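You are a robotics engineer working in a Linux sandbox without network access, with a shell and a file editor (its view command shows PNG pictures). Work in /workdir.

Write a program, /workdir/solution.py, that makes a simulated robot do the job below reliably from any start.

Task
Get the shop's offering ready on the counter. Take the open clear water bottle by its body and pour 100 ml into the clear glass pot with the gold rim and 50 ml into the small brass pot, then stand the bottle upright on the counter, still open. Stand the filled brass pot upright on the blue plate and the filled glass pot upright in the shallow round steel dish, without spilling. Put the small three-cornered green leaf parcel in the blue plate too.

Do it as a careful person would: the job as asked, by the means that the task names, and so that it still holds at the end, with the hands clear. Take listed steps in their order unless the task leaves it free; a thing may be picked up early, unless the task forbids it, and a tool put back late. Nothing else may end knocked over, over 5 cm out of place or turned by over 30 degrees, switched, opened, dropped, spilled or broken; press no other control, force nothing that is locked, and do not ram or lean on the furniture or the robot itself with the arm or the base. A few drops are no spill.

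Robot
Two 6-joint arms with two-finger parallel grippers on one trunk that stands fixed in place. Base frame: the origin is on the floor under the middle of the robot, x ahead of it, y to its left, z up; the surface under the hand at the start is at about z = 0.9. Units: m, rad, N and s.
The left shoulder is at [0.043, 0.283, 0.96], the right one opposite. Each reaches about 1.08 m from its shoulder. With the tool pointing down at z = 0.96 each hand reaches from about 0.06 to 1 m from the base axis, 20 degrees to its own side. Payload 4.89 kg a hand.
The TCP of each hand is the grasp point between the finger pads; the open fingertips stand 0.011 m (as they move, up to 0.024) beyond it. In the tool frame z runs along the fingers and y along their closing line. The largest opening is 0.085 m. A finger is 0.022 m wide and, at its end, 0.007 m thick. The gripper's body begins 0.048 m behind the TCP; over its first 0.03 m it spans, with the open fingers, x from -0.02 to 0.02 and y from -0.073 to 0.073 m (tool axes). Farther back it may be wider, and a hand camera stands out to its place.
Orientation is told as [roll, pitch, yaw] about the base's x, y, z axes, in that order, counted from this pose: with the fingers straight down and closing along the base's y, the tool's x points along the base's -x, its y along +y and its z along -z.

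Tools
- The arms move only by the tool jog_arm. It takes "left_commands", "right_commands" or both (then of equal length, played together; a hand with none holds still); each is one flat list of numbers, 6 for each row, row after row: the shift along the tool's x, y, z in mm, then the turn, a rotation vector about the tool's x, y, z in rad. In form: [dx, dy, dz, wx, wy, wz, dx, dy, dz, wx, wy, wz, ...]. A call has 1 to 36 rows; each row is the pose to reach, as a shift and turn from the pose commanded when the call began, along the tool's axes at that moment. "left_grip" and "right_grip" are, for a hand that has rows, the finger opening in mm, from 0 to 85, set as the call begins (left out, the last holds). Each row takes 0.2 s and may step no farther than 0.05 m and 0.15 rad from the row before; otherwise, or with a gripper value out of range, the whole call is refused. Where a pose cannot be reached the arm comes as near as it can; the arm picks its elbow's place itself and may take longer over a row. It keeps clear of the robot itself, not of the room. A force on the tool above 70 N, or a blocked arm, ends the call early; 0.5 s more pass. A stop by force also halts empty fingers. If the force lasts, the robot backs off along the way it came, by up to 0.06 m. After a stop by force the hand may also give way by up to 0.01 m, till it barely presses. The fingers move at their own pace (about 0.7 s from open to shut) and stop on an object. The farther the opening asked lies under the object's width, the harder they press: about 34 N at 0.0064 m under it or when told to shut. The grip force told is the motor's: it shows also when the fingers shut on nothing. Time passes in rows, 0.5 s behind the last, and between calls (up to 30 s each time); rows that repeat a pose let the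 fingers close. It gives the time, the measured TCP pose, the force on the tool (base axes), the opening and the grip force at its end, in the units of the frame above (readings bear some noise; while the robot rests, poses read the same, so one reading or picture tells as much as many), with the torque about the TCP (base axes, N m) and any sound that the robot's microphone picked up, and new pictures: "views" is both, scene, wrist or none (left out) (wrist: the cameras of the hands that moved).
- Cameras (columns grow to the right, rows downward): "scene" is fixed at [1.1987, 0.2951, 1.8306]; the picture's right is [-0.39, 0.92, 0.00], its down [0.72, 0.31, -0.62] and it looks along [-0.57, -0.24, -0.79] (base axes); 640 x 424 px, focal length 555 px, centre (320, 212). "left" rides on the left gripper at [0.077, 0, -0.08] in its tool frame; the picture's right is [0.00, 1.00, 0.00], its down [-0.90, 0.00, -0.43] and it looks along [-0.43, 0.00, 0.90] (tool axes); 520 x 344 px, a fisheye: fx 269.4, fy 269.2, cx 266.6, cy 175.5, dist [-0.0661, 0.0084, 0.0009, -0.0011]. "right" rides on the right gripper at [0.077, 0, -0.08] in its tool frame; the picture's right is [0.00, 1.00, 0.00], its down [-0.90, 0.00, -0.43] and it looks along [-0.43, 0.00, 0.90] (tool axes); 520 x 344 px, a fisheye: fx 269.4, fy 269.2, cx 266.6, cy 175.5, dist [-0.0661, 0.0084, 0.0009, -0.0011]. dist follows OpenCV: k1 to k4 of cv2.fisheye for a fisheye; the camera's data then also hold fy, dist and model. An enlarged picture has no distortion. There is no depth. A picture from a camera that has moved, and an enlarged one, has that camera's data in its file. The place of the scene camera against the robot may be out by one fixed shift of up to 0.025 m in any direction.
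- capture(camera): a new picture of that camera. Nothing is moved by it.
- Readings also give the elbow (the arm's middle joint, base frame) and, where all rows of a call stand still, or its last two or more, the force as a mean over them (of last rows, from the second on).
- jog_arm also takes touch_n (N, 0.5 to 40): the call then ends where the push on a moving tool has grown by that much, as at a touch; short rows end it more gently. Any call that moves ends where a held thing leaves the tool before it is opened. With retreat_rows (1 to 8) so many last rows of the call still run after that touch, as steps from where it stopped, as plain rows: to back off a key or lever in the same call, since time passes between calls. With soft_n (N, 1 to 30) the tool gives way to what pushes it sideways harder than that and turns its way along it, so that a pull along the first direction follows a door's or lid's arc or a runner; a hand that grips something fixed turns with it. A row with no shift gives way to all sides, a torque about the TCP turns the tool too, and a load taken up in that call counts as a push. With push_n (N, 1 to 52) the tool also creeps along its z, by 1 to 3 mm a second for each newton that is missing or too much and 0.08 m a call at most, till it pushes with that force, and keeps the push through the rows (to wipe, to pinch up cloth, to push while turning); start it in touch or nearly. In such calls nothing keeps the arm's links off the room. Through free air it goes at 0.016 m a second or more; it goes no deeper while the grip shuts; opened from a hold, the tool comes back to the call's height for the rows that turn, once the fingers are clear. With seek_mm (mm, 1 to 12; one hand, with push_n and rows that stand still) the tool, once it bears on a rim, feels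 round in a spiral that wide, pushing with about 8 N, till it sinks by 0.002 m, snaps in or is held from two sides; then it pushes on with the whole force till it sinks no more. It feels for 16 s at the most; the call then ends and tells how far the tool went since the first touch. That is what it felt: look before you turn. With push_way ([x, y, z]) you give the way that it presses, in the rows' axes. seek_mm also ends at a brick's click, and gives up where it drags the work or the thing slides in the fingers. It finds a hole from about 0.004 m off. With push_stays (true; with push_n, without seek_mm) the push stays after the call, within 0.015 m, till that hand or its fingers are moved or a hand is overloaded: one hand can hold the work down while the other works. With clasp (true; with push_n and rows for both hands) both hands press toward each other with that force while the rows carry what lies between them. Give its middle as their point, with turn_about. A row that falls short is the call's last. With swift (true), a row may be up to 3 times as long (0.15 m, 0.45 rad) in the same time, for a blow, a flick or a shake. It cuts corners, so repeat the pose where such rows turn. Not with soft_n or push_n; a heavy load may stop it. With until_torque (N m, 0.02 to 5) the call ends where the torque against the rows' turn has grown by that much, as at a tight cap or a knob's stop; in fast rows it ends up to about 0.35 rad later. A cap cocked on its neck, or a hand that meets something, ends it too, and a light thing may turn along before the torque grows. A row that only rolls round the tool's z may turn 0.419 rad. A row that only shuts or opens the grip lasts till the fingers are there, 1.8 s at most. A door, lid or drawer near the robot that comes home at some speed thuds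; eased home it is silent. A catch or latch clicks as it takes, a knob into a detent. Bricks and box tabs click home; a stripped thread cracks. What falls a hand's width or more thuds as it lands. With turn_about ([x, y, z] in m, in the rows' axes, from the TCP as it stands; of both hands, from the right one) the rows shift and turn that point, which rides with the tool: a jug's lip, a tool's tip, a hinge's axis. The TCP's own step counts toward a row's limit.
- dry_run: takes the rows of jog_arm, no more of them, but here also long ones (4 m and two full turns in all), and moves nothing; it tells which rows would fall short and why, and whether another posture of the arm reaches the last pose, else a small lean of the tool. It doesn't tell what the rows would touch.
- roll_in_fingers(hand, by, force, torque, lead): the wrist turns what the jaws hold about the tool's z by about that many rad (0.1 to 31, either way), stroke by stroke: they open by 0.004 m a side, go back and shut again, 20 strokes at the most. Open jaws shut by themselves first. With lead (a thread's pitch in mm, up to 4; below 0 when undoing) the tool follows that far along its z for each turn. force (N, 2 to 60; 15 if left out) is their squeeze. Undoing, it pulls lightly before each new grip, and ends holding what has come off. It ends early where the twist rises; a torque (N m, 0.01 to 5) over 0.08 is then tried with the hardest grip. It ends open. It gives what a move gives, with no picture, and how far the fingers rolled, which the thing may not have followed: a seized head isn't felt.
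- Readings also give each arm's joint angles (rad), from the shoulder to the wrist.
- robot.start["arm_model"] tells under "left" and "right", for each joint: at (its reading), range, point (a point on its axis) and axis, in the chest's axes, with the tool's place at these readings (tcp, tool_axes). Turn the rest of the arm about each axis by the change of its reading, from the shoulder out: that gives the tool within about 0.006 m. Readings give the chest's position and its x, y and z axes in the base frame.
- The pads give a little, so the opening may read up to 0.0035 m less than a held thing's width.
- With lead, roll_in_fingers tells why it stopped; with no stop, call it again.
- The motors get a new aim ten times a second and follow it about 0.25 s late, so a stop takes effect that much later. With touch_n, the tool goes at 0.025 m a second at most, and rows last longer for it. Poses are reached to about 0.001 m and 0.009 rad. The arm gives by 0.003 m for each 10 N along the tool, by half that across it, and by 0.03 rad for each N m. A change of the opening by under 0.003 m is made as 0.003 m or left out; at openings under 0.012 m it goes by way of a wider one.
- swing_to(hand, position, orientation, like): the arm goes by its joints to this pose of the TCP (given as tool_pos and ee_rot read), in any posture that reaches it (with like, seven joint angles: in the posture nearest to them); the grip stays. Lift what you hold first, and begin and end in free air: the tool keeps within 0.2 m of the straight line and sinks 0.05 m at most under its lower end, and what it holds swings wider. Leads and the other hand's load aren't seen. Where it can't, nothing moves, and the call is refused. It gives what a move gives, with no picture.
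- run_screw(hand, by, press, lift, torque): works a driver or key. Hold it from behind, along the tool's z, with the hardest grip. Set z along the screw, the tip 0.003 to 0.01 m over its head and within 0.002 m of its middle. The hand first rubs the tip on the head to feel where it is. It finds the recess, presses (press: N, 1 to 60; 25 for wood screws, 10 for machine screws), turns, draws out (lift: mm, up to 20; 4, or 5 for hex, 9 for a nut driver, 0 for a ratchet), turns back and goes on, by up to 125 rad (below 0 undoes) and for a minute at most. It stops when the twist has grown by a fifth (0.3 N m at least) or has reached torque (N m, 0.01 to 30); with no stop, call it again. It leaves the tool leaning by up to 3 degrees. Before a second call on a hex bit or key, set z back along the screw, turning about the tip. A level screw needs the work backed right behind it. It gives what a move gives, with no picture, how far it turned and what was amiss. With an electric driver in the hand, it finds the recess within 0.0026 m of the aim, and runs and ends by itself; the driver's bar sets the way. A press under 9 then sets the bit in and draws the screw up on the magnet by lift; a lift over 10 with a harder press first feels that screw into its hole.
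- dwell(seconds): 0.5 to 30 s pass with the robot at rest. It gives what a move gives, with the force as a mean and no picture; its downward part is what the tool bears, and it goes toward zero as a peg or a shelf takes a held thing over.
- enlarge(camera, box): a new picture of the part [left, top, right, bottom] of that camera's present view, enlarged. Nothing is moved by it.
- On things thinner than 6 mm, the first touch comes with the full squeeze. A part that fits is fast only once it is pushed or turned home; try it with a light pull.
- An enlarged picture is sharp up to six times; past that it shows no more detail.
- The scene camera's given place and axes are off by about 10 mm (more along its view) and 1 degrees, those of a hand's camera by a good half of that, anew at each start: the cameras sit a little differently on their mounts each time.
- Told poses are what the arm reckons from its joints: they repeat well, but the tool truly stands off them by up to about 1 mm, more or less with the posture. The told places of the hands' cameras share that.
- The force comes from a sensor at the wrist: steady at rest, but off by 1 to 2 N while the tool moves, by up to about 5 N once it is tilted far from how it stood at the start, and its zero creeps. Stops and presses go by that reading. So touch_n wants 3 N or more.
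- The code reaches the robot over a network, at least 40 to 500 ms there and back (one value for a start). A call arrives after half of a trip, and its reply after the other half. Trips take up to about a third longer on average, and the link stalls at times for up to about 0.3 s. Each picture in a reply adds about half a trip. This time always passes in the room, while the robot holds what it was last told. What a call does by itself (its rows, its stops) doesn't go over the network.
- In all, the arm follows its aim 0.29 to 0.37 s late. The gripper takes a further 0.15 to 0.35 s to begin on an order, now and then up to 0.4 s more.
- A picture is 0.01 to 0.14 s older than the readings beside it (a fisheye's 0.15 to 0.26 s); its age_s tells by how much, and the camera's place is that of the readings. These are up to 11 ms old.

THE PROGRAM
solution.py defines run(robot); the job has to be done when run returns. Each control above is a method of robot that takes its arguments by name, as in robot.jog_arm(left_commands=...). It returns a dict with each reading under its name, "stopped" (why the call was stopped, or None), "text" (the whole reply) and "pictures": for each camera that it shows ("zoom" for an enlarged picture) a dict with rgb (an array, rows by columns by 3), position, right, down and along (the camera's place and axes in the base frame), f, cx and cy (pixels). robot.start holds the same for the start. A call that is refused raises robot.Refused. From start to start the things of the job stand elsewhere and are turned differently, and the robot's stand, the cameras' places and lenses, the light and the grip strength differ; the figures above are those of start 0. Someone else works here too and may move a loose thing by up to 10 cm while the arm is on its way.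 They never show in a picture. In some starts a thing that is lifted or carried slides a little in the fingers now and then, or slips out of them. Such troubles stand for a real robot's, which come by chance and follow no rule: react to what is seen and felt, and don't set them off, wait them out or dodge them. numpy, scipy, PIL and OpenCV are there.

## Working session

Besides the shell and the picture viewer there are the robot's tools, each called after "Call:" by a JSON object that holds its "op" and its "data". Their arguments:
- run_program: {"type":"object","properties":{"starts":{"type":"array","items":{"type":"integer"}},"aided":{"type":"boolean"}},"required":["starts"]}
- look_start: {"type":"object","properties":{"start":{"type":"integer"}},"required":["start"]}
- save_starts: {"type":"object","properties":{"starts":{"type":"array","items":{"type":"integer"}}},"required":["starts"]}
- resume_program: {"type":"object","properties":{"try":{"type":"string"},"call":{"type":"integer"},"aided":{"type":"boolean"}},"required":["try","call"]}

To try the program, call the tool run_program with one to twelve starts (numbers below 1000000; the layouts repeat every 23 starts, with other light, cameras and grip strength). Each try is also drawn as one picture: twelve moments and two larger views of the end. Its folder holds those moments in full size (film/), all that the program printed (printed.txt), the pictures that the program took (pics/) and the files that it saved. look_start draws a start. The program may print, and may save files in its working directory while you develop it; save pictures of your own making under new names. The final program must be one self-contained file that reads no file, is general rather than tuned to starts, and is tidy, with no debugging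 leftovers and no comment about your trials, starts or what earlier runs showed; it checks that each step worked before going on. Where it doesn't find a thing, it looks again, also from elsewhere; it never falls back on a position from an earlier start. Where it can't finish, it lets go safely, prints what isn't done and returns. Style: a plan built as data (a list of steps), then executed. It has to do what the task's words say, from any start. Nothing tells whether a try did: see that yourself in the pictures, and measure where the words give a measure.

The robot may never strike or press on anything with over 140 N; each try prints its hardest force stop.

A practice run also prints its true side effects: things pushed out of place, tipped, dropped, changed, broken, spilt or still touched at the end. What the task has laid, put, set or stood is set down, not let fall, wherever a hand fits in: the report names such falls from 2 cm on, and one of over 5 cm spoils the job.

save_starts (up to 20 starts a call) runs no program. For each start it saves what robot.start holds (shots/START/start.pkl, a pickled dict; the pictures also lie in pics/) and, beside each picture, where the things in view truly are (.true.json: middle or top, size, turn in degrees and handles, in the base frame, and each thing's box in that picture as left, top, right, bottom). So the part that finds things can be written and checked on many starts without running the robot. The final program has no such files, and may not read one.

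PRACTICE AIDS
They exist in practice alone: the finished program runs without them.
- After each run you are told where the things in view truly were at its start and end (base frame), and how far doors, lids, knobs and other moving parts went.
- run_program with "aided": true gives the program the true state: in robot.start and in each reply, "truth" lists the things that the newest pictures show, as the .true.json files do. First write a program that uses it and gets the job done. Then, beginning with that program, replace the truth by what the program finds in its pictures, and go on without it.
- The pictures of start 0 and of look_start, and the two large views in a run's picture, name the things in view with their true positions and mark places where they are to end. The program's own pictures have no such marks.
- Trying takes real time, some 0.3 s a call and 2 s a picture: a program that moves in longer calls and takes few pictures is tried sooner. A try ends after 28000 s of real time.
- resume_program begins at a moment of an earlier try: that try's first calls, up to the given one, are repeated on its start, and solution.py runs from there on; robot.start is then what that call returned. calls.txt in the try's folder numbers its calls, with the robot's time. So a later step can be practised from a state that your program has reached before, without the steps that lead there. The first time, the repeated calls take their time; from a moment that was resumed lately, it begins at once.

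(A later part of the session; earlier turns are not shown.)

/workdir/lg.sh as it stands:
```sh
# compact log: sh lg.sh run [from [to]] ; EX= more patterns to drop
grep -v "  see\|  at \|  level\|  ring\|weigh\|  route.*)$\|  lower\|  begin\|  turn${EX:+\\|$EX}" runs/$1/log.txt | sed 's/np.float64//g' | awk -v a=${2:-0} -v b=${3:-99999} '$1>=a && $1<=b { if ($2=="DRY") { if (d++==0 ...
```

Call:
{"op": "run_program", "data": {"starts": [1001,1004,1006,1009]}}

```text
start 1001: the program ran to its end; ended at 542 s after 381 calls; force stops 0; side effects: none; picture: runs/016_start1001/film.png
truly, at the start (base frame, m): water bottle middle [0.521, -0.069, 1.041], turned -72.0 degrees; glass pot middle [0.502, -0.246, 0.934], turned -159.0 degrees; brass pot middle [0.467, 0.075, 0.93], turned -72.0 degrees; counter top top [0.773, 0.05, 0.9], turned -90.0 degrees; blue plate middle [0.624, 0.32, 0.913], turned -80.0 degrees; parts dish middle [0.606, -0.511, 0.911], turned -135.0 degrees; leaf parcel middle [0.578, 0.034, 0.91], turned -2.0 degrees
truly, at the end (base frame, m): water bottle middle [0.678, -0.157, 1.041], turned -121.0 degrees; glass pot middle [0.606, -0.51, 0.938], turned 167.0 degrees; brass pot middle [0.626, 0.358, 0.934], turned -26.0 degrees; counter top top [0.773, 0.05, 0.9], turned -90.0 degrees; blue plate middle [0.624, 0.32, 0.913], turned -80.0 degrees; parts dish middle [0.606, -0.511, 0.911], turned -135.0 degrees; leaf parcel middle [0.554, 0.158, 0.91], turned -76.0 degrees
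truly, parts that move: small silver reel rotor turns from 0 (shut) to 360 (open) degrees: -0 at the start, -0 to -0 on the way, -0 at the end; bronze reel bail turns from 0 (shut) to 118 (open) degrees: -0 at the start, -0 to -0 on the way, -0 at the end; large silver reel bail turns from 0 (shut) to 118 (open) degrees: -0 at the start, -0 to -0 on the way, -0 at the end; large silver reel rotor turns from 0 (shut) to 360 (open) degrees: 0 at the start, 0 to 0 on the way, 0 at the end; medium silver reel rotor turns from 0 (shut) to 360 (open) degrees: -0 at the start, -0 to -0 on the way, -0 at the end; small silver reel crank turns from 0 (shut) to 360 (open) degrees: -0 at the start, -0 to -0 on the way, -0 at the end; small silver reel bail turns from 0 (shut) to 118 (open) degrees: -0 at the start, -0 to -0 on the way, -0 at the end; small silver reel anti-reverse switch turns from -22 (shut) to 22 (open) degrees: -22 at the start, -22 to -22 on the way, -22 at the end
Poured: 104 ml into the glass pot, 48 ml into the brass pot
The bottle holds 154 ml less than before
put the parcel in the plate: stopped in row 9 (left hand): the held thing left the tool; the commanded pose is now the measured one
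put the parcel in the plate: stopped in row 7 (left hand): the held thing left the tool; the commanded pose is now the measured one
put the parcel in the plate: the parcel did not come to stand
put the parcel in the plate: stopped in row 5 (left hand): the held thing left the tool; the commanded pose is now the measured one
put the parcel in the plate: the parcel did not come to stand
Not done: put the parcel in the plate; clear the hands and check the offering

start 1004: the program ran to its end; ended at 387 s after 325 calls; force stops 0; side effects: none; picture: runs/016_start1004/film.png
truly, at the start (base frame, m): water bottle middle [0.543, -0.081, 1.041], turned -126.0 degrees; glass pot middle [0.566, -0.234, 0.934], turned -127.0 degrees; brass pot middle [0.538, 0.045, 0.93], turned 116.0 degrees; counter top top [0.773, 0.0, 0.9], turned -90.0 degrees; blue plate middle [0.552, 0.528, 0.913], turned 46.0 degrees; parts dish middle [0.478, -0.506, 0.911], turned -2.0 degrees; leaf parcel middle [0.576, 0.258, 0.91], turned 144.0 degrees; bottle cap middle [0.72, -0.1, 0.908], turned -90.0 degrees
truly, at the end (base frame, m): water bottle middle [0.677, -0.038, 1.041], turned -141.0 degrees; glass pot middle [0.478, -0.506, 0.938], turned -157.0 degrees; brass pot middle [0.554, 0.564, 0.934], turned 176.0 degrees; counter top top [0.773, 0.0, 0.9], turned -90.0 degrees; blue plate middle [0.552, 0.528, 0.913], turned 46.0 degrees; parts dish middle [0.478, -0.506, 0.911], turned -2.0 degrees; leaf parcel middle [0.551, 0.503, 0.916], turned -117.0 degrees
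truly, parts that move: bronze reel bail turns from 0 (shut) to 118 (open) degrees: -0 at the start, -0 to -0 on the way, -0 at the end; bronze reel rotor turns from 0 (shut) to 360 (open) degrees: -0 at the start, -0 to -0 on the way, -0 at the end; small silver reel bail turns from 0 (shut) to 118 (open) degrees: -0 at the start, -0 to -0 on the way, -0 at the end; large silver reel bail turns from 0 (shut) to 118 (open) degrees: -0 at the start, -0 to -0 on the way, -0 at the end; medium silver reel rotor turns from 0 (shut) to 360 (open) degrees: -0 at the start, -0 to -0 on the way, -0 at the end; large silver reel rotor turns from 0 (shut) to 360 (open) degrees: 0 at the start, 0 to 0 on the way, 0 at the end; medium silver reel bail turns from 0 (shut) to 118 (open) degrees: -0 at the start, -0 to -0 on the way, -0 at the end; small silver reel rotor turns from 0 (shut) to 360 (open) degrees: -0 at the start, -0 to -0 on the way, -0 at the end
Poured: 98 ml into the glass pot, 47 ml into the brass pot
The bottle holds 139 ml less than before
Done

start 1006: the program ran to its end; ended at 469 s after 361 calls; force stops 0; side effects: none; picture: runs/016_start1006/film.png
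truly, at the start (base frame, m): water bottle middle [0.637, -0.034, 1.041], turned -131.0 degrees; glass pot middle [0.606, -0.235, 0.934], turned 148.0 degrees; brass pot middle [0.656, 0.204, 0.93], turned 61.0 degrees; counter top top [0.873, 0.05, 0.9], turned -90.0 degrees; blue plate middle [0.626, 0.433, 0.913], turned -173.0 degrees; parts dish middle [0.681, -0.438, 0.911], turned -125.0 degrees; leaf parcel middle [0.78, 0.202, 0.91], turned -179.0 degrees
truly, at the end (base frame, m): water bottle middle [0.603, -0.014, 1.041], turned -101.0 degrees; glass pot middle [0.691, -0.46, 0.938], turned 105.0 degrees; brass pot middle [0.608, 0.466, 0.934], turned 77.0 degrees; counter top top [0.873, 0.05, 0.9], turned -90.0 degrees; blue plate middle [0.626, 0.433, 0.913], turned -173.0 degrees; parts dish middle [0.69, -0.46, 0.911], turned -129.0 degrees; leaf parcel middle [0.626, 0.405, 0.916], turned -103.0 degrees
truly, parts that move: large silver reel bail turns from 0 (shut) to 118 (open) degrees: -0 at the start, -0 to -0 on the way, -0 at the end; large silver reel rotor turns from 0 (shut) to 360 (open) degrees: 0 at the start, 0 to 0 on the way, 0 at the end; small silver reel rotor turns from 0 (shut) to 360 (open) degrees: -0 at the start, -0 to -0 on the way, -0 at the end; small silver reel bail turns from 0 (shut) to 118 (open) degrees: -0 at the start, -0 to -0 on the way, -0 at the end; small silver reel anti-reverse switch turns from -22 (shut) to 22 (open) degrees: -22 at the start, -22 to -22 on the way, -22 at the end; small silver reel crank turns from 0 (shut) to 360 (open) degrees: -0 at the start, -0 to -0 on the way, -0 at the end; bronze reel rotor turns from 0 (shut) to 360 (open) degrees: -0 at the start, -0 to -0 on the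 way, -0 at the end; bronze reel bail turns from 0 (shut) to 118 (open) degrees: -0 at the start, -0 to -0 on the way, -0 at the end
Poured: 98 ml into the glass pot, 47 ml into the brass pot
The bottle holds 149 ml less than before
stand the glass pot in the dish: stopped in row 10 (right hand): the held thing left the tool; the commanded pose is now the measured one
Done
The glass pot slipped out of the fingers on the way and may have lost water

start 1009: the program ran to its end; ended at 410 s after 390 calls; force stops 0; side effects: leaf parcel was let fall 4 cm into its place; picture: runs/016_start1009/film.png
truly, at the start (base frame, m): water bottle middle [0.525, 0.074, 1.041], turned -77.0 degrees; glass pot middle [0.615, -0.153, 0.934], turned 129.0 degrees; brass pot middle [0.711, 0.109, 0.93], turned 173.0 degrees; counter top top [0.773, 0.1, 0.9], turned -90.0 degrees; blue plate middle [0.56, 0.479, 0.913], turned -80.0 degrees; parts dish middle [0.546, -0.322, 0.911], turned -162.0 degrees; leaf parcel middle [0.585, 0.236, 0.91], turned -128.0 degrees
truly, at the end (base frame, m): water bottle middle [0.535, 0.011, 1.041], turned -108.0 degrees; glass pot middle [0.545, -0.322, 0.938], turned 101.0 degrees; brass pot middle [0.559, 0.517, 0.934], turned -166.0 degrees; counter top top [0.773, 0.1, 0.9], turned -90.0 degrees; blue plate middle [0.56, 0.479, 0.913], turned -80.0 degrees; parts dish middle [0.546, -0.322, 0.911], turned -162.0 degrees; leaf parcel middle [0.564, 0.434, 0.918], turned -111.0 degrees
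truly, parts that move: small silver reel rotor turns from 0 (shut) to 360 (open) degrees: -0 at the start, -0 to -0 on the way, -0 at the end; small silver reel bail turns from 0 (shut) to 118 (open) degrees: -0 at the start, -0 to -0 on the way, -0 at the end; large silver reel bail turns from 0 (shut) to 118 (open) degrees: -0 at the start, -0 to -0 on the way, -0 at the end; medium silver reel rotor turns from 0 (shut) to 360 (open) degrees: -0 at the start, -0 to -0 on the way, -0 at the end; large silver reel rotor turns from 0 (shut) to 360 (open) degrees: 0 at the start, 0 to 0 on the way, 0 at the end; medium silver reel bail turns from 0 (shut) to 118 (open) degrees: -0 at the start, -0 to -0 on the way, -0 at the end; medium silver reel anti-reverse switch turns from -22 (shut) to 22 (open) degrees: -22 at the start, -22 to -22 on the way, -22 at the end; medium silver reel crank turns from 0 (shut) to 360 (open) degrees: -0 at the start, -0 to -0 on the way, -0 at the end
Poured: 97 ml into the glass pot, 48 ml into the brass pot
The bottle holds 141 ml less than before
put the parcel in the plate: stopped in row 12 (left hand): the held thing left the tool; the commanded pose is now the measured one
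put the parcel in the plate: the parcel did not come to stand
Done
```

```bash
cd /workdir && wc -l src/* && sh lg.sh 016_start1001 | tail -80
```

```text
  109 src/a_head.py
   56 src/b_things.py
  281 src/c_vision.py
  231 src/d_arms.py
  151 src/e_water.py
  261 src/f_eyes.py
  255 src/g_planner.py
  487 src/h_job.py
 1831 total
   0.0 STEP find the things
   8.9 SEARCH ['bottle', 'glass pot', 'brass pot', 'plate', 'dish', 'parcel', 'cap'] missing []
  38.3 STEP pour 100 ml into the glass pot
  38.3 VOLUME 436.5350558975606
  76.6 SEIZED left bottle 0.0631 25.7
  99.8 STANCE left glass pot [315. -90.] 0.0
 102.8   hold turn 1.55 ring [  3.8   0.  -15.6] w 0.0631 sd 0.5
 105.9 VOLUME 438.3989089089378
 113.2   hold turn 1.54 ring [  3.7   0.  -19.3] w 0.0631 sd 0.5
 149.0   DOSE poured 90.8+-9.2 excess -226+-4
 155.7   hold turn 1.76 ring [  4.4   0.  -15.2] w 0.0628 sd 0.5
 158.5 VOLUME 332.6368567103318
 158.5   GAUGE 105.8 -> poured 104.4+-2.8 excess -225+-4
 158.5 POURED {'glass pot': (104.42869863357114), 'brass pot': 0.0}
 158.5 STEP pour 50 ml into the brass pot
 173.8 STANCE left brass pot [345. -90.] 0.0
 176.6   hold turn 1.43 ring [  3.5   0.  -15.1] w 0.0628 sd 0.5
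 179.1 VOLUME 331.2935102071883
 186.8   hold turn 1.08 ring [  2.6   0.  -18.4] w 0.0631 sd 0.5
 203.6   DOSE poured 42.5+-6.2 excess -214+-4
 210.3   hold turn 1.31 ring [  3.2   0.  -14.9] w 0.0628 sd 0.5
 213.0 VOLUME 285.4402437526405
 213.0   GAUGE 45.9 -> poured 45.5+-2.1 excess -213+-4
 220.6   hold turn 1.11 ring [  2.7   0.  -18.4] w 0.0631 sd 0.5
 224.0   hold turn 0.99 ring [  2.4   0.  -18.4] w 0.0631 sd 0.5
 242.4   DOSE poured 48.5+-2.7 excess -252+-7
 249.1   hold turn 1.22 ring [  3.    0.  -14.9] w 0.0628 sd 0.5
 252.0 VOLUME 283.0568167856909
 252.0   GAUGE 48.2 -> poured 48.3+-1.7 excess -252+-5
 252.0 POURED {'glass pot': (104.42869863357114), 'brass pot': (48.274577266235184)}
 252.0 STEP stand the bottle on the counter
 272.6   hold turn 0.97 ring [  2.4   0.  -15.5] w 0.0628 sd 0.9
 277.2 LANDED bottle slide 0.4
 281.5 STEP measure what is left in the bottle
 281.5 PRINT Poured: 104 ml into the glass pot, 48 ml into the brass pot
 281.5 VOLUME 282.45179902482727
 281.5 PRINT The bottle holds 154 ml less than before
 281.5 STEP stand the brass pot on the plate
 307.7 SEIZED left brass pot 0.0564 26.1
 315.6 LANDED brass pot slide 1.1
 324.6 LANDED brass pot slide 0.9
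 330.1 STEP stand the glass pot in the dish
 358.1 SEIZED right glass pot 0.0631 25.4
 364.8 LANDED glass pot slide 5.5
 392.0 SEIZED right glass pot 0.0624 25.6
 399.2 LANDED glass pot slide 5.2
 404.7 STEP put the parcel in the plate
 436.2 SEIZED left parcel 0.0379 25.0
 441.9 STOP stopped in row 9 (left hand): the held thing left the tool; the commanded pose is now the measured one
 441.9 PRINT put the parcel in the plate: stopped in row 9 (left hand): the held thing left the tool; the commanded pose is now the measured one
 456.6 MOVED parcel [0.588 0.069 0.9  ]
 477.6 SEIZED left parcel 0.0384 21.3
 485.5 LANDED parcel slide 5.3
 490.0 STOP stopped in row 7 (left hand): the held thing left the tool; the commanded pose is now the measured one
 490.0 PRINT put the parcel in the plate: stopped in row 7 (left hand): the held thing left the tool; the commanded pose is now the measured one
 494.9 PRINT put the parcel in the plate: the parcel did not come to stand
 523.6 SEIZED left parcel 0.0384 25.4
 527.4 STOP stopped in row 5 (left hand): the held thing left the tool; the commanded pose is now the measured one
 527.4 PRINT put the parcel in the plate: stopped in row 5 (left hand): the held thing left the tool; the commanded pose is now the measured one
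 531.4 PRINT put the parcel in the plate: the parcel did not come to stand
 531.4 STEP let go
 541.9 PRINT Not done: put the parcel in the plate; clear the hands and check the offering
 541.9 REAL 886 CPU 52 PICS 180
```

```bash
cd /workdir && cat src/h_job.py
```

```text
# ---------------------------------------------------------------------------------------------
# The job
# ---------------------------------------------------------------------------------------------

MEASURES = {"glass pot": 100.0, "brass pot": 50.0}
VESSELS = {"brass pot": "plate", "glass pot": "dish", "parcel": "plate"}
SHORTFALL = 3.5         # ml; a pour that is shorter than this is topped up
STILL = 0.005           # a thing that is seen this close to its place has not been moved
RIM_GAP = 0.016         # under a load that crosses a rim; it may slide a little on the way
USUAL_FILL = 480.0      # ml; where the water level is first looked for

# The left hand's poses for finding the things: x, y, z, bearing and dip; the right hand mirrors them.
SURVEY = [(0.53, 0.24, 1.34, 0.0, np.pi / 2), (0.60, 0.42, 1.29, -1.5, 1.4),
          (0.45, 0.50, 1.30, 0.0, np.pi / 2), (0.62, 0.16, 1.32, 0.8, np.pi / 2)]


class Job:
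    """The steps of the job. Each can be run again after a trouble, and checks its own result."""

    def __init__(self, robot):
        self.link = Link(robot)
        self.hands = {side: Hand(self.link, side) for side in SIDES}
        self.eyes = Eyes(self.link, self.hands)
        self.planner = Planner(self.hands, self.eyes)
        self.places = self.eyes.places
        self.volume = USUAL_FILL
        self.first_volume = None
        self.poured = dict.fromkeys(MEASURES, 0.0)
        self.fallen = set()

    # Moving and looking

    def holder(self, name):
        return next((hand for hand in self.hands.values() if hand.held == name), None)

    def go(self, hand, goal):
        """Take a hand to a pose; if the other one is in the way, it makes room."""
        if hand.pose.gap(goal)[0] < 0.01 and hand.pose.gap(goal)[1] < 0.05:
            return hand.move(goal)
        corners = self.planner.route(hand, goal)
        other = self.planner.other(hand)
        if corners is None and not other.held:
            other.move(*self.planner.route(other, rest_pose(other.side)) or [])
            corners = self.planner.route(hand, goal)
        if corners is None:
            raise Trouble(f"there is no free way for the {hand.side} hand")
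        hand.move(*corners)

    def rest(self, hand):
        self.go(hand, rest_pose(hand.side))

    def watch(self, hand, sights, avoid, dip=0.4):
        """Put a free hand where its camera has these sights, clear of the spheres to avoid."""
        for pose in self.planner.lookout(hand, sights, avoid, dip):
            corners = self.planner.route(hand, pose)
            if corners:
                return hand.move(*corners)
        self.rest(hand)

    def observe(self, hand, target, on_bottle):
        """Turn a free hand's camera on one target."""
        sights = [(target, self.eyes.blockers(on_bottle, but=hand))]
        self.watch(hand, sights, self.planner.other(hand).spheres(), 0.5 if on_bottle else 0.9)

    def find(self, name):
        """See where a thing is now: at its place, round about, from elsewhere, or anywhere."""
        eyes = self.eyes
        if eyes.look(name) or not eyes.search([name]):
            return
        free = [hand for hand in self.hands.values() if not hand.held]
        for hand in sorted(free, key=lambda hand: -hand.pose.p[2]):
            self.observe(hand, mark_target(name, self.places[name]), name == "bottle")
            if eyes.look(name) or not eyes.search([name]) or not eyes.search([name], WORK_AREA):
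                return
        raise Trouble(f"the {name} is not to be found")

    def stayed(self, name, hand, within=STILL):
        """Look at a thing; tells whether it and the hand are still as they were planned for."""
        place, tool = self.places[name], hand.pose
        self.find(name)
        distance, angle = place.gap(self.places[name])
        return distance < within and angle < 0.15 and tool.gap(hand.pose)[0] < STILL

    def glance(self, start, goal):
        """Look again at the things along a way, as far as they are in plain view."""
        for name, place in list(self.places.items()):
            near = segment_gap(place.p, start * [1, 1, 0] + place.p[2] * UP,
                               goal * [1, 1, 0] + place.p[2] * UP) < 0.2 + KINDS[name].radius
            if (near and self.eyes.cameras_for(mark_target(name, place), name == "bottle", 0.6)
                    and not self.eyes.look(name, most=1)):
                self.eyes.search([name])

    # Taking and letting go

    def choose(self, options, what):
        cost, choice = min(options, key=lambda option: option[0])
        if cost >= NO_WAY:
            raise Trouble(f"no way was found to {what}")
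        return choice

    def seize(self, hand, name, hold):
        """Shut the fingers on a thing and lift it a little."""
        hand.grip(0.0)
        if not hand.grips(name):
            raise Trouble(f"the fingers did not get the {name}")
        hand.held, hand.hold, hand.origin = name, hold, self.places[name]
        self.eyes.forget(name)
        hand.move(self.carrying(hand, hand.load.at_height(hand.origin.p[2])))
        if not hand.grips(name):
            raise Trouble(f"the {name} slipped")

    def carrying(self, hand, place):
        """The tool's pose with its load just above a place."""
        return place.shifted(GRIPS[hand.held].carry * UP) @ hand.hold.inverse()

    def land(self, hand, place):
        """Lower the load by touch onto a place below it; gives how far it has slid down."""
        depth = hand.load.p[2] - place.p[2]
        if not hand.lower(depth + 0.015, depth - 0.008) or not hand.grips(hand.held):
            raise Trouble(f"the {hand.held} did not come to stand")
        slide = hand.load.p[2] - place.p[2]
        hand.hold = hand.pose.inverse() @ hand.load.at_height(place.p[2])
        return slide

    def let_go(self, hand):
        name, landed = hand.held, hand.load
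        hand.grip(GRIPS[name].opening)
        hand.held = None
        self.eyes.forget(name, landed)
        self.draw_back(hand)

    def set_down(self, hand, place):
        self.go(hand, self.carrying(hand, place))
        if hand.held == "bottle":
            self.eyes.check_hold(hand)
            hand.move(self.carrying(hand, place))
        self.land(hand, place)
        self.let_go(hand)

    def draw_back(self, hand):
        """Take the open fingers away from what stands between them."""
        tool = hand.pose
        ahead = tool.R @ UP
        shift = 0.07 * UP if ahead[2] < -0.8 else -BOTTLE_APPROACH * unit(ahead * [1, 1, 0])
        hand.move(tool.shifted(shift))

    def recover(self):
        """After a trouble: note what has been lost, put down all but the bottle, free the hands."""
        for hand in self.hands.values():
            if hand.held and not hand.grips(hand.held):
                self.eyes.forget(hand.held, standing(hand.load.at_height(COUNTER_Z).p))
                self.fallen.add(hand.held)
                hand.held = None
            if hand.held in VESSELS:
                self.set_down(hand, hand.origin)
            elif not hand.held and hand.pose.p[2] < COUNTER_Z + 0.14:
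                hand.grip(OPEN)
                self.draw_back(hand)

    def give_up(self):
        """Set down what is held and take the hands away."""
        self.recover()
        if self.holder("bottle"):
            self.stand_bottle()
        for hand in self.hands.values():
            self.rest(hand)

    # The bottle

    def read_level(self):
        """Find the standing bottle; gives the millilitres in it, or None."""
        self.find("bottle")
        bottle = self.places["bottle"]
        volume = self.eyes.volume(bottle, self.volume)
        if volume is None:
            hand = self.hands["left" if bottle.p[1] > 0 else "right"]
            self.observe(hand, shore_target(bottle, self.volume), on_bottle=True)
            volume = self.eyes.volume(bottle, self.volume)
        return volume

    def take_bottle(self):
        """Take the bottle with the hand that is best placed for the pours still to do."""
        planner = self.planner
        volume = self.read_level()
        if volume is None:
            raise Trouble("the water level is not to be seen")
        self.volume, self.first_volume = volume, self.first_volume or volume
        due = {pot: MEASURES[pot] - self.poured[pot] for pot in MEASURES}
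        due = [(pot, amount) for pot, amount in due.items() if amount > SHORTFALL]
        options = []
        for hand in self.hands.values():
            costs = [planner.stance(hand, BOTTLE_HOLD, pot, self.volume, amount)[0] for pot, amount in due]
            options.append((planner.bottle_grasp(hand)[0] + costs[0] + min(sum(costs[1:]), 8), hand))
        hand = self.choose(options, "pour")
        self.rest(planner.other(hand))
        hand.grip(OPEN)
        for _ in range(4):
            bearing = self.choose([planner.bottle_grasp(hand)], "take the bottle")
            grasp = standing(self.places["bottle"].p, bearing) @ BOTTLE_HOLD.inverse()
            self.go(hand, grasp.shifted(-BOTTLE_APPROACH * heading(bearing)))
            if self.stayed("bottle", hand):
                hand.move(standing(self.places["bottle"].p, bearing) @ BOTTLE_HOLD.inverse())
                self.seize(hand, "bottle", BOTTLE_HOLD)
                return hand
        raise Trouble("the bottle does not stay in its place")

    def gauge(self, hand, bottle):
        """Hold the bottle at an upright pose; gives the millilitres in it, or None."""
        hand.move(bottle @ hand.hold.inverse())
        error = self.eyes.check_hold(hand)
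        hand.move(bottle @ hand.hold.inverse())
        return self.eyes.volume(hand.load, self.volume) if error < 0.0012 else None

    def rim(self, pot):
        return self.places[pot].p + KINDS[pot].height * UP

    def face(self, hand, pot, amount):
        """Bring the upright bottle before a pot, with the other hand's camera on both."""
        other = self.planner.other(hand)
        for _ in range(4):
            self.find(pot)
            self.glance(hand.pose.p, self.places[pot].p)
            cost, stance = self.planner.stance(hand, hand.hold, pot, self.volume, amount)
            if cost >= NO_WAY:
                self.stand_bottle()
                raise Trouble(f"the {hand.side} hand cannot pour into the {pot}")
            brim = brim_tilt(self.volume)
            bottles = [stance.bottle(self.rim(pot), tilt) for tilt in np.linspace(0, brim + 0.1, 9)]
            tools = [bottle @ hand.hold.inverse() for bottle in bottles]
            upright, tilted = (hand.spheres([tools[i]], loaded=False) for i in (0, -1))
            sights = [(neck_target(bottles[0]), upright),
                      (shore_target(bottles[0], self.volume - amount / 2), upright),
                      (neck_target(bottles[-1]), tilted),
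                      (mark_target(pot, self.places[pot]), hand.spheres([tools[-1]]))]
            self.watch(other, sights, hand.spheres(sampled([hand.pose, tools[0]])[::4] + tools))
            if self.stayed(pot, hand):
                self.go(hand, tools[0])
                if not hand.can_follow(tools):
                    raise Trouble(f"the {hand.side} arm cannot tilt the bottle there")
                if self.stayed(pot, hand):
                    return stance
        raise Trouble(f"the {pot} does not stay in its place")

    def tilt(self, hand, stance, rim, goal):
        """Turn the bottle along a stance, from its present tilt to another."""
        start = hand.tilt
        tilts = start + (goal - start) * np.r_[eased(int(abs(goal - start) / 0.065) + 2), 1.0]
        hand.follow([stance.bottle(rim, tilt) @ hand.hold.inverse() for tilt in tilts])

    def aim(self, hand, stance, pot, rim, tilt):
        """With the lip above the pot, see the two again and set it right."""
        for _ in range(4):
            self.eyes.check_hold(hand)
            if not self.eyes.look(pot, most=1) or length(self.rim(pot) - rim) > 0.006:
                raise Trouble(f"the {pot} is no longer under the bottle")
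            goal = stance.bottle(rim, tilt)
            miss = length(goal.apply(LIP) - hand.load.apply(LIP))
            hand.move(goal @ hand.hold.inverse())
            if miss < 0.004:
                return
        raise Trouble("the bottle keeps sliding in the fingers")

    def meter_out(self, hand, stance, rim, meter, wanted):
        """Tilt, hold still and weigh until the wanted amount is about to be reached; tilt back."""
        link = self.link

        def play(tilts, still=0):
            """Go through tilts after some rows at rest; gives the time at which they began."""
            poses = [stance.bottle(rim, tilt) @ hand.hold.inverse() for tilt in tilts]
            stopped = hand.play([hand.pose] * still + poses)
            if stopped:
                raise Trouble(stopped)
            return link.time - SETTLE_SECONDS - len(tilts) * ROW_SECONDS

        hand.weigh()
        meter.begin(link.time, hand.tilt)
        delays, turned = [], -np.inf
        for _ in range(60):
            before, force = link.time, hand.weigh()
            delays.append(link.time - before - WEIGH_SECONDS)
            delay = np.median(delays)
            meter.weigh(link.time - WEIGH_SECONDS / 2, hand.tilt, force)
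            left = meter.seconds_left(link.time + delay, wanted)
            if left >= FORESIGHT and link.time - turned > BLIND_SECONDS:
                tilt = meter.next_tilt(link.time + delay, wanted)
                if tilt > meter.tilt + LEAST_TURN:
                    meter.turn(play([(meter.tilt + tilt) / 2, tilt]), hand.tilt)
                    turned = link.time
                    left = meter.seconds_left(link.time + delay, wanted)
            if left < WEIGH_SECONDS + delay + ROW_SECONDS:
                break
        back = meter.tilt - BACK_STEP * np.array([1, 2, 2.5, 2.5, 2.5])
        meter.stop(play(back, still=round(min(left, 2.0) / ROW_SECONDS)))

    def pour(self, pot):
        """Pour a pot's measure; the water level in the bottle tells whether it is complete."""
        hand = self.holder("bottle")
        if hand and np.any(np.greater(hand.hold.gap(BOTTLE_HOLD), (0.045, 0.2))):
            self.stand_bottle()
        hand = self.holder("bottle") or self.take_bottle()
        earlier = self.poured[pot]
        wanted = MEASURES[pot] - earlier
        stance = self.face(hand, pot, wanted)
        rim = self.rim(pot)
        upright = stance.bottle(rim, 0.0)
        before = self.gauge(hand, upright)
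        full = before or self.volume
        meter = Meter(full)
        for _ in range(4):
            ready = brim_tilt(np.mean(meter.volume)) - 0.06
            try:
                self.tilt(hand, stance, rim, ready)
                self.aim(hand, stance, pot, rim, ready)
                self.meter_out(hand, stance, rim, meter, wanted)
            finally:
                self.poured[pot] = earlier + np.mean(meter.poured)
                self.volume = full - np.mean(meter.poured)
                if hand.grips("bottle"):
                    self.tilt(hand, stance, rim, 0.0)
            after = self.gauge(hand, upright)
            if before and after:
                meter.gauge(before - after)
            self.poured[pot] = earlier + np.mean(meter.poured)
            self.volume = full - np.mean(meter.poured)
            if self.poured[pot] > MEASURES[pot] - SHORTFALL:
                return
        raise Trouble(f"the {pot} holds only {self.poured[pot]:.0f} ml")

    def stand_bottle(self):
        hand = self.holder("bottle")
        if hand:
            self.glance(hand.pose.p, hand.origin.p)
            ways = [(self.places[name].p, self.places[vessel].p) for name, vessel in VESSELS.items()]
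            spot = self.choose([self.planner.bottle_spot(hand, ways)], "stand the bottle")
            self.rest(self.planner.other(hand))
            self.set_down(hand, spot)
        self.find("bottle")

    def take_stock(self):
        """Tell what has been poured, and what the standing bottle has lost in all."""
        print("Poured: " + ", ".join(f"{self.poured[pot]:.0f} ml into the {pot}" for pot in MEASURES))
        volume = self.read_level()
        if volume:
            print(f"The bottle holds {self.first_volume - volume:.0f} ml less than before")

    # The pots and the parcel

    def take(self, name):
        """Take a thing from above, with the hand that is best placed to bring it to its vessel."""
        planner = self.planner
        for _ in range(4):
            options = []
            for hand in self.hands.values():
                cost, hold = planner.top_grasp(hand, name)
                options.append((cost + planner.seat(hand, name, hold, VESSELS[name])[0], (hand, hold)))
            hand, hold = self.choose(options, f"take the {name}")
            self.rest(planner.other(hand))
            self.go(hand, (self.places[name] @ hold.inverse()).shifted(HOVER * UP))
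            hand.grip(GRIPS[name].opening)
            if self.stayed(name, hand):
                grasp = self.places[name] @ hold.inverse()
                hand.move(grasp.shifted(HOVER * UP))
                if hand.lower(HOVER) and hand.pose.p[2] > grasp.p[2] + 0.004:
                    raise Trouble(f"the fingers met something above the {name}")
                self.seize(hand, name, hold)
                return hand
        raise Trouble(f"the {name} does not stay in its place")

    def seat(self, hand):
        name = hand.held
        return self.choose([self.planner.seat(hand, name, hand.hold, VESSELS[name])],
                           f"set the {name} down")

    def bring(self, hand):
        """Carry a load low to the side of its vessel and stand it there; tells if it sits well."""
        name, vessel = hand.held, VESSELS[hand.held]
        self.glance(hand.load.p, self.places[vessel].p)
        gate = self.planner.gate(hand, vessel, self.seat(hand).R)
        if gate is None:
            return True
        self.go(hand, self.carrying(hand, gate))
        slide = self.land(hand, gate)
        hand.origin = gate
        return self.stayed(vessel, hand, 0.02) and slide < GRIPS[name].carry - 0.005

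    def lift_in(self, hand):
        """Lift a load over the rim of its vessel and stand it inside."""
        vessel = VESSELS[hand.held]
        for _ in range(3):
            seat = self.seat(hand)
            above = seat.at_height(COUNTER_Z + KINDS[vessel].height + RIM_GAP)
            self.go(hand, above @ hand.hold.inverse())
            hold = hand.hold
            self.land(hand, seat)
            if self.stayed(vessel, hand, 0.01):
                return
            hand.hold = hold
        raise Trouble(f"the {vessel} does not stay in its place")

    def is_put(self, name):
        vessel = VESSELS[name]
        self.find(name)
        self.find(vessel)
        return self.planner.lies_in(name, vessel, 0.02 if vessel == "dish" else 0.07)

    def put(self, name):
        """Get a thing into its vessel. If it has slid on the way, it is taken anew."""
        for _ in range(4):
            if self.is_put(name):
                return
            hand = self.take(name)
            if self.bring(hand):
                self.lift_in(hand)
            self.let_go(hand)
        raise Trouble(f"the {name} is not in the {VESSELS[name]}")

    # First and last

    def survey(self):
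        """Find all the things from above; seeing them from several sides calibrates the cameras."""
        for hand in self.hands.values():
            hand.move(hand.pose.at_height(SURVEY[0][2]))
        for index, (x, y, z, bearing, dip) in enumerate(SURVEY):
            for side, sign in SIDES.items():
                self.go(self.hands[side], Pose(np.array([x, sign * y, z]), tool_axes(sign * bearing, dip)))
            unseen = [name for name in KINDS if name not in self.places or not self.eyes.look(name, most=3)]
            if unseen:
                self.eyes.search(unseen, WORK_AREA)
            missing = [name for name in KINDS if name not in self.places and name != "cap"]
            if index and not missing:
                self.eyes.tolerance = 0.004
                return self.planner.mark_counter()
        raise Trouble("not found: " + ", ".join(missing))

    def finish(self):
        """Take the hands away and see that everything is still as it should be."""
        for name in VESSELS:
            for hand in self.hands.values():
                if not hand.held:
                    self.rest(hand)
            self.put(name)
        self.find("bottle")
        for hand in self.hands.values():
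            self.rest(hand)


Step = namedtuple("Step", "title action arguments", defaults=[()])
PLAN = [
    Step("find the things", Job.survey),
    Step("pour 100 ml into the glass pot", Job.pour, ["glass pot"]),
    Step("pour 50 ml into the brass pot", Job.pour, ["brass pot"]),
    Step("stand the bottle on the counter", Job.stand_bottle),
    Step("measure what is left in the bottle", Job.take_stock),
    Step("stand the brass pot on the plate", Job.put, ["brass pot"]),
    Step("stand the glass pot in the dish", Job.put, ["glass pot"]),
    Step("put the parcel in the plate", Job.put, ["parcel"]),
    Step("clear the hands and check the offering", Job.finish),
]
ATTEMPTS = 5


def carry_out(job, step):
    """Run a step, again with other choices after each trouble; tells whether it worked."""
    for attempt in range(ATTEMPTS):
        job.planner.whim = 1.0 * attempt
        try:
            if attempt:
                job.recover()
            step.action(job, *step.arguments)
            return True
        except Trouble as trouble:
            print(f"{step.title}: {trouble}")
    return False


def run(robot):
    job = Job(robot)
    for index, step in enumerate(PLAN):
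        if not carry_out(job, step):
            carry_out(job, Step("let go", Job.give_up))
            print("Not done: " + "; ".join(later.title for later in PLAN[index:]))
            return
    print("Done")
    for name in sorted(job.fallen - {"parcel"}):
        print(f"The {name} slipped out of the fingers on the way and may have lost water")
```

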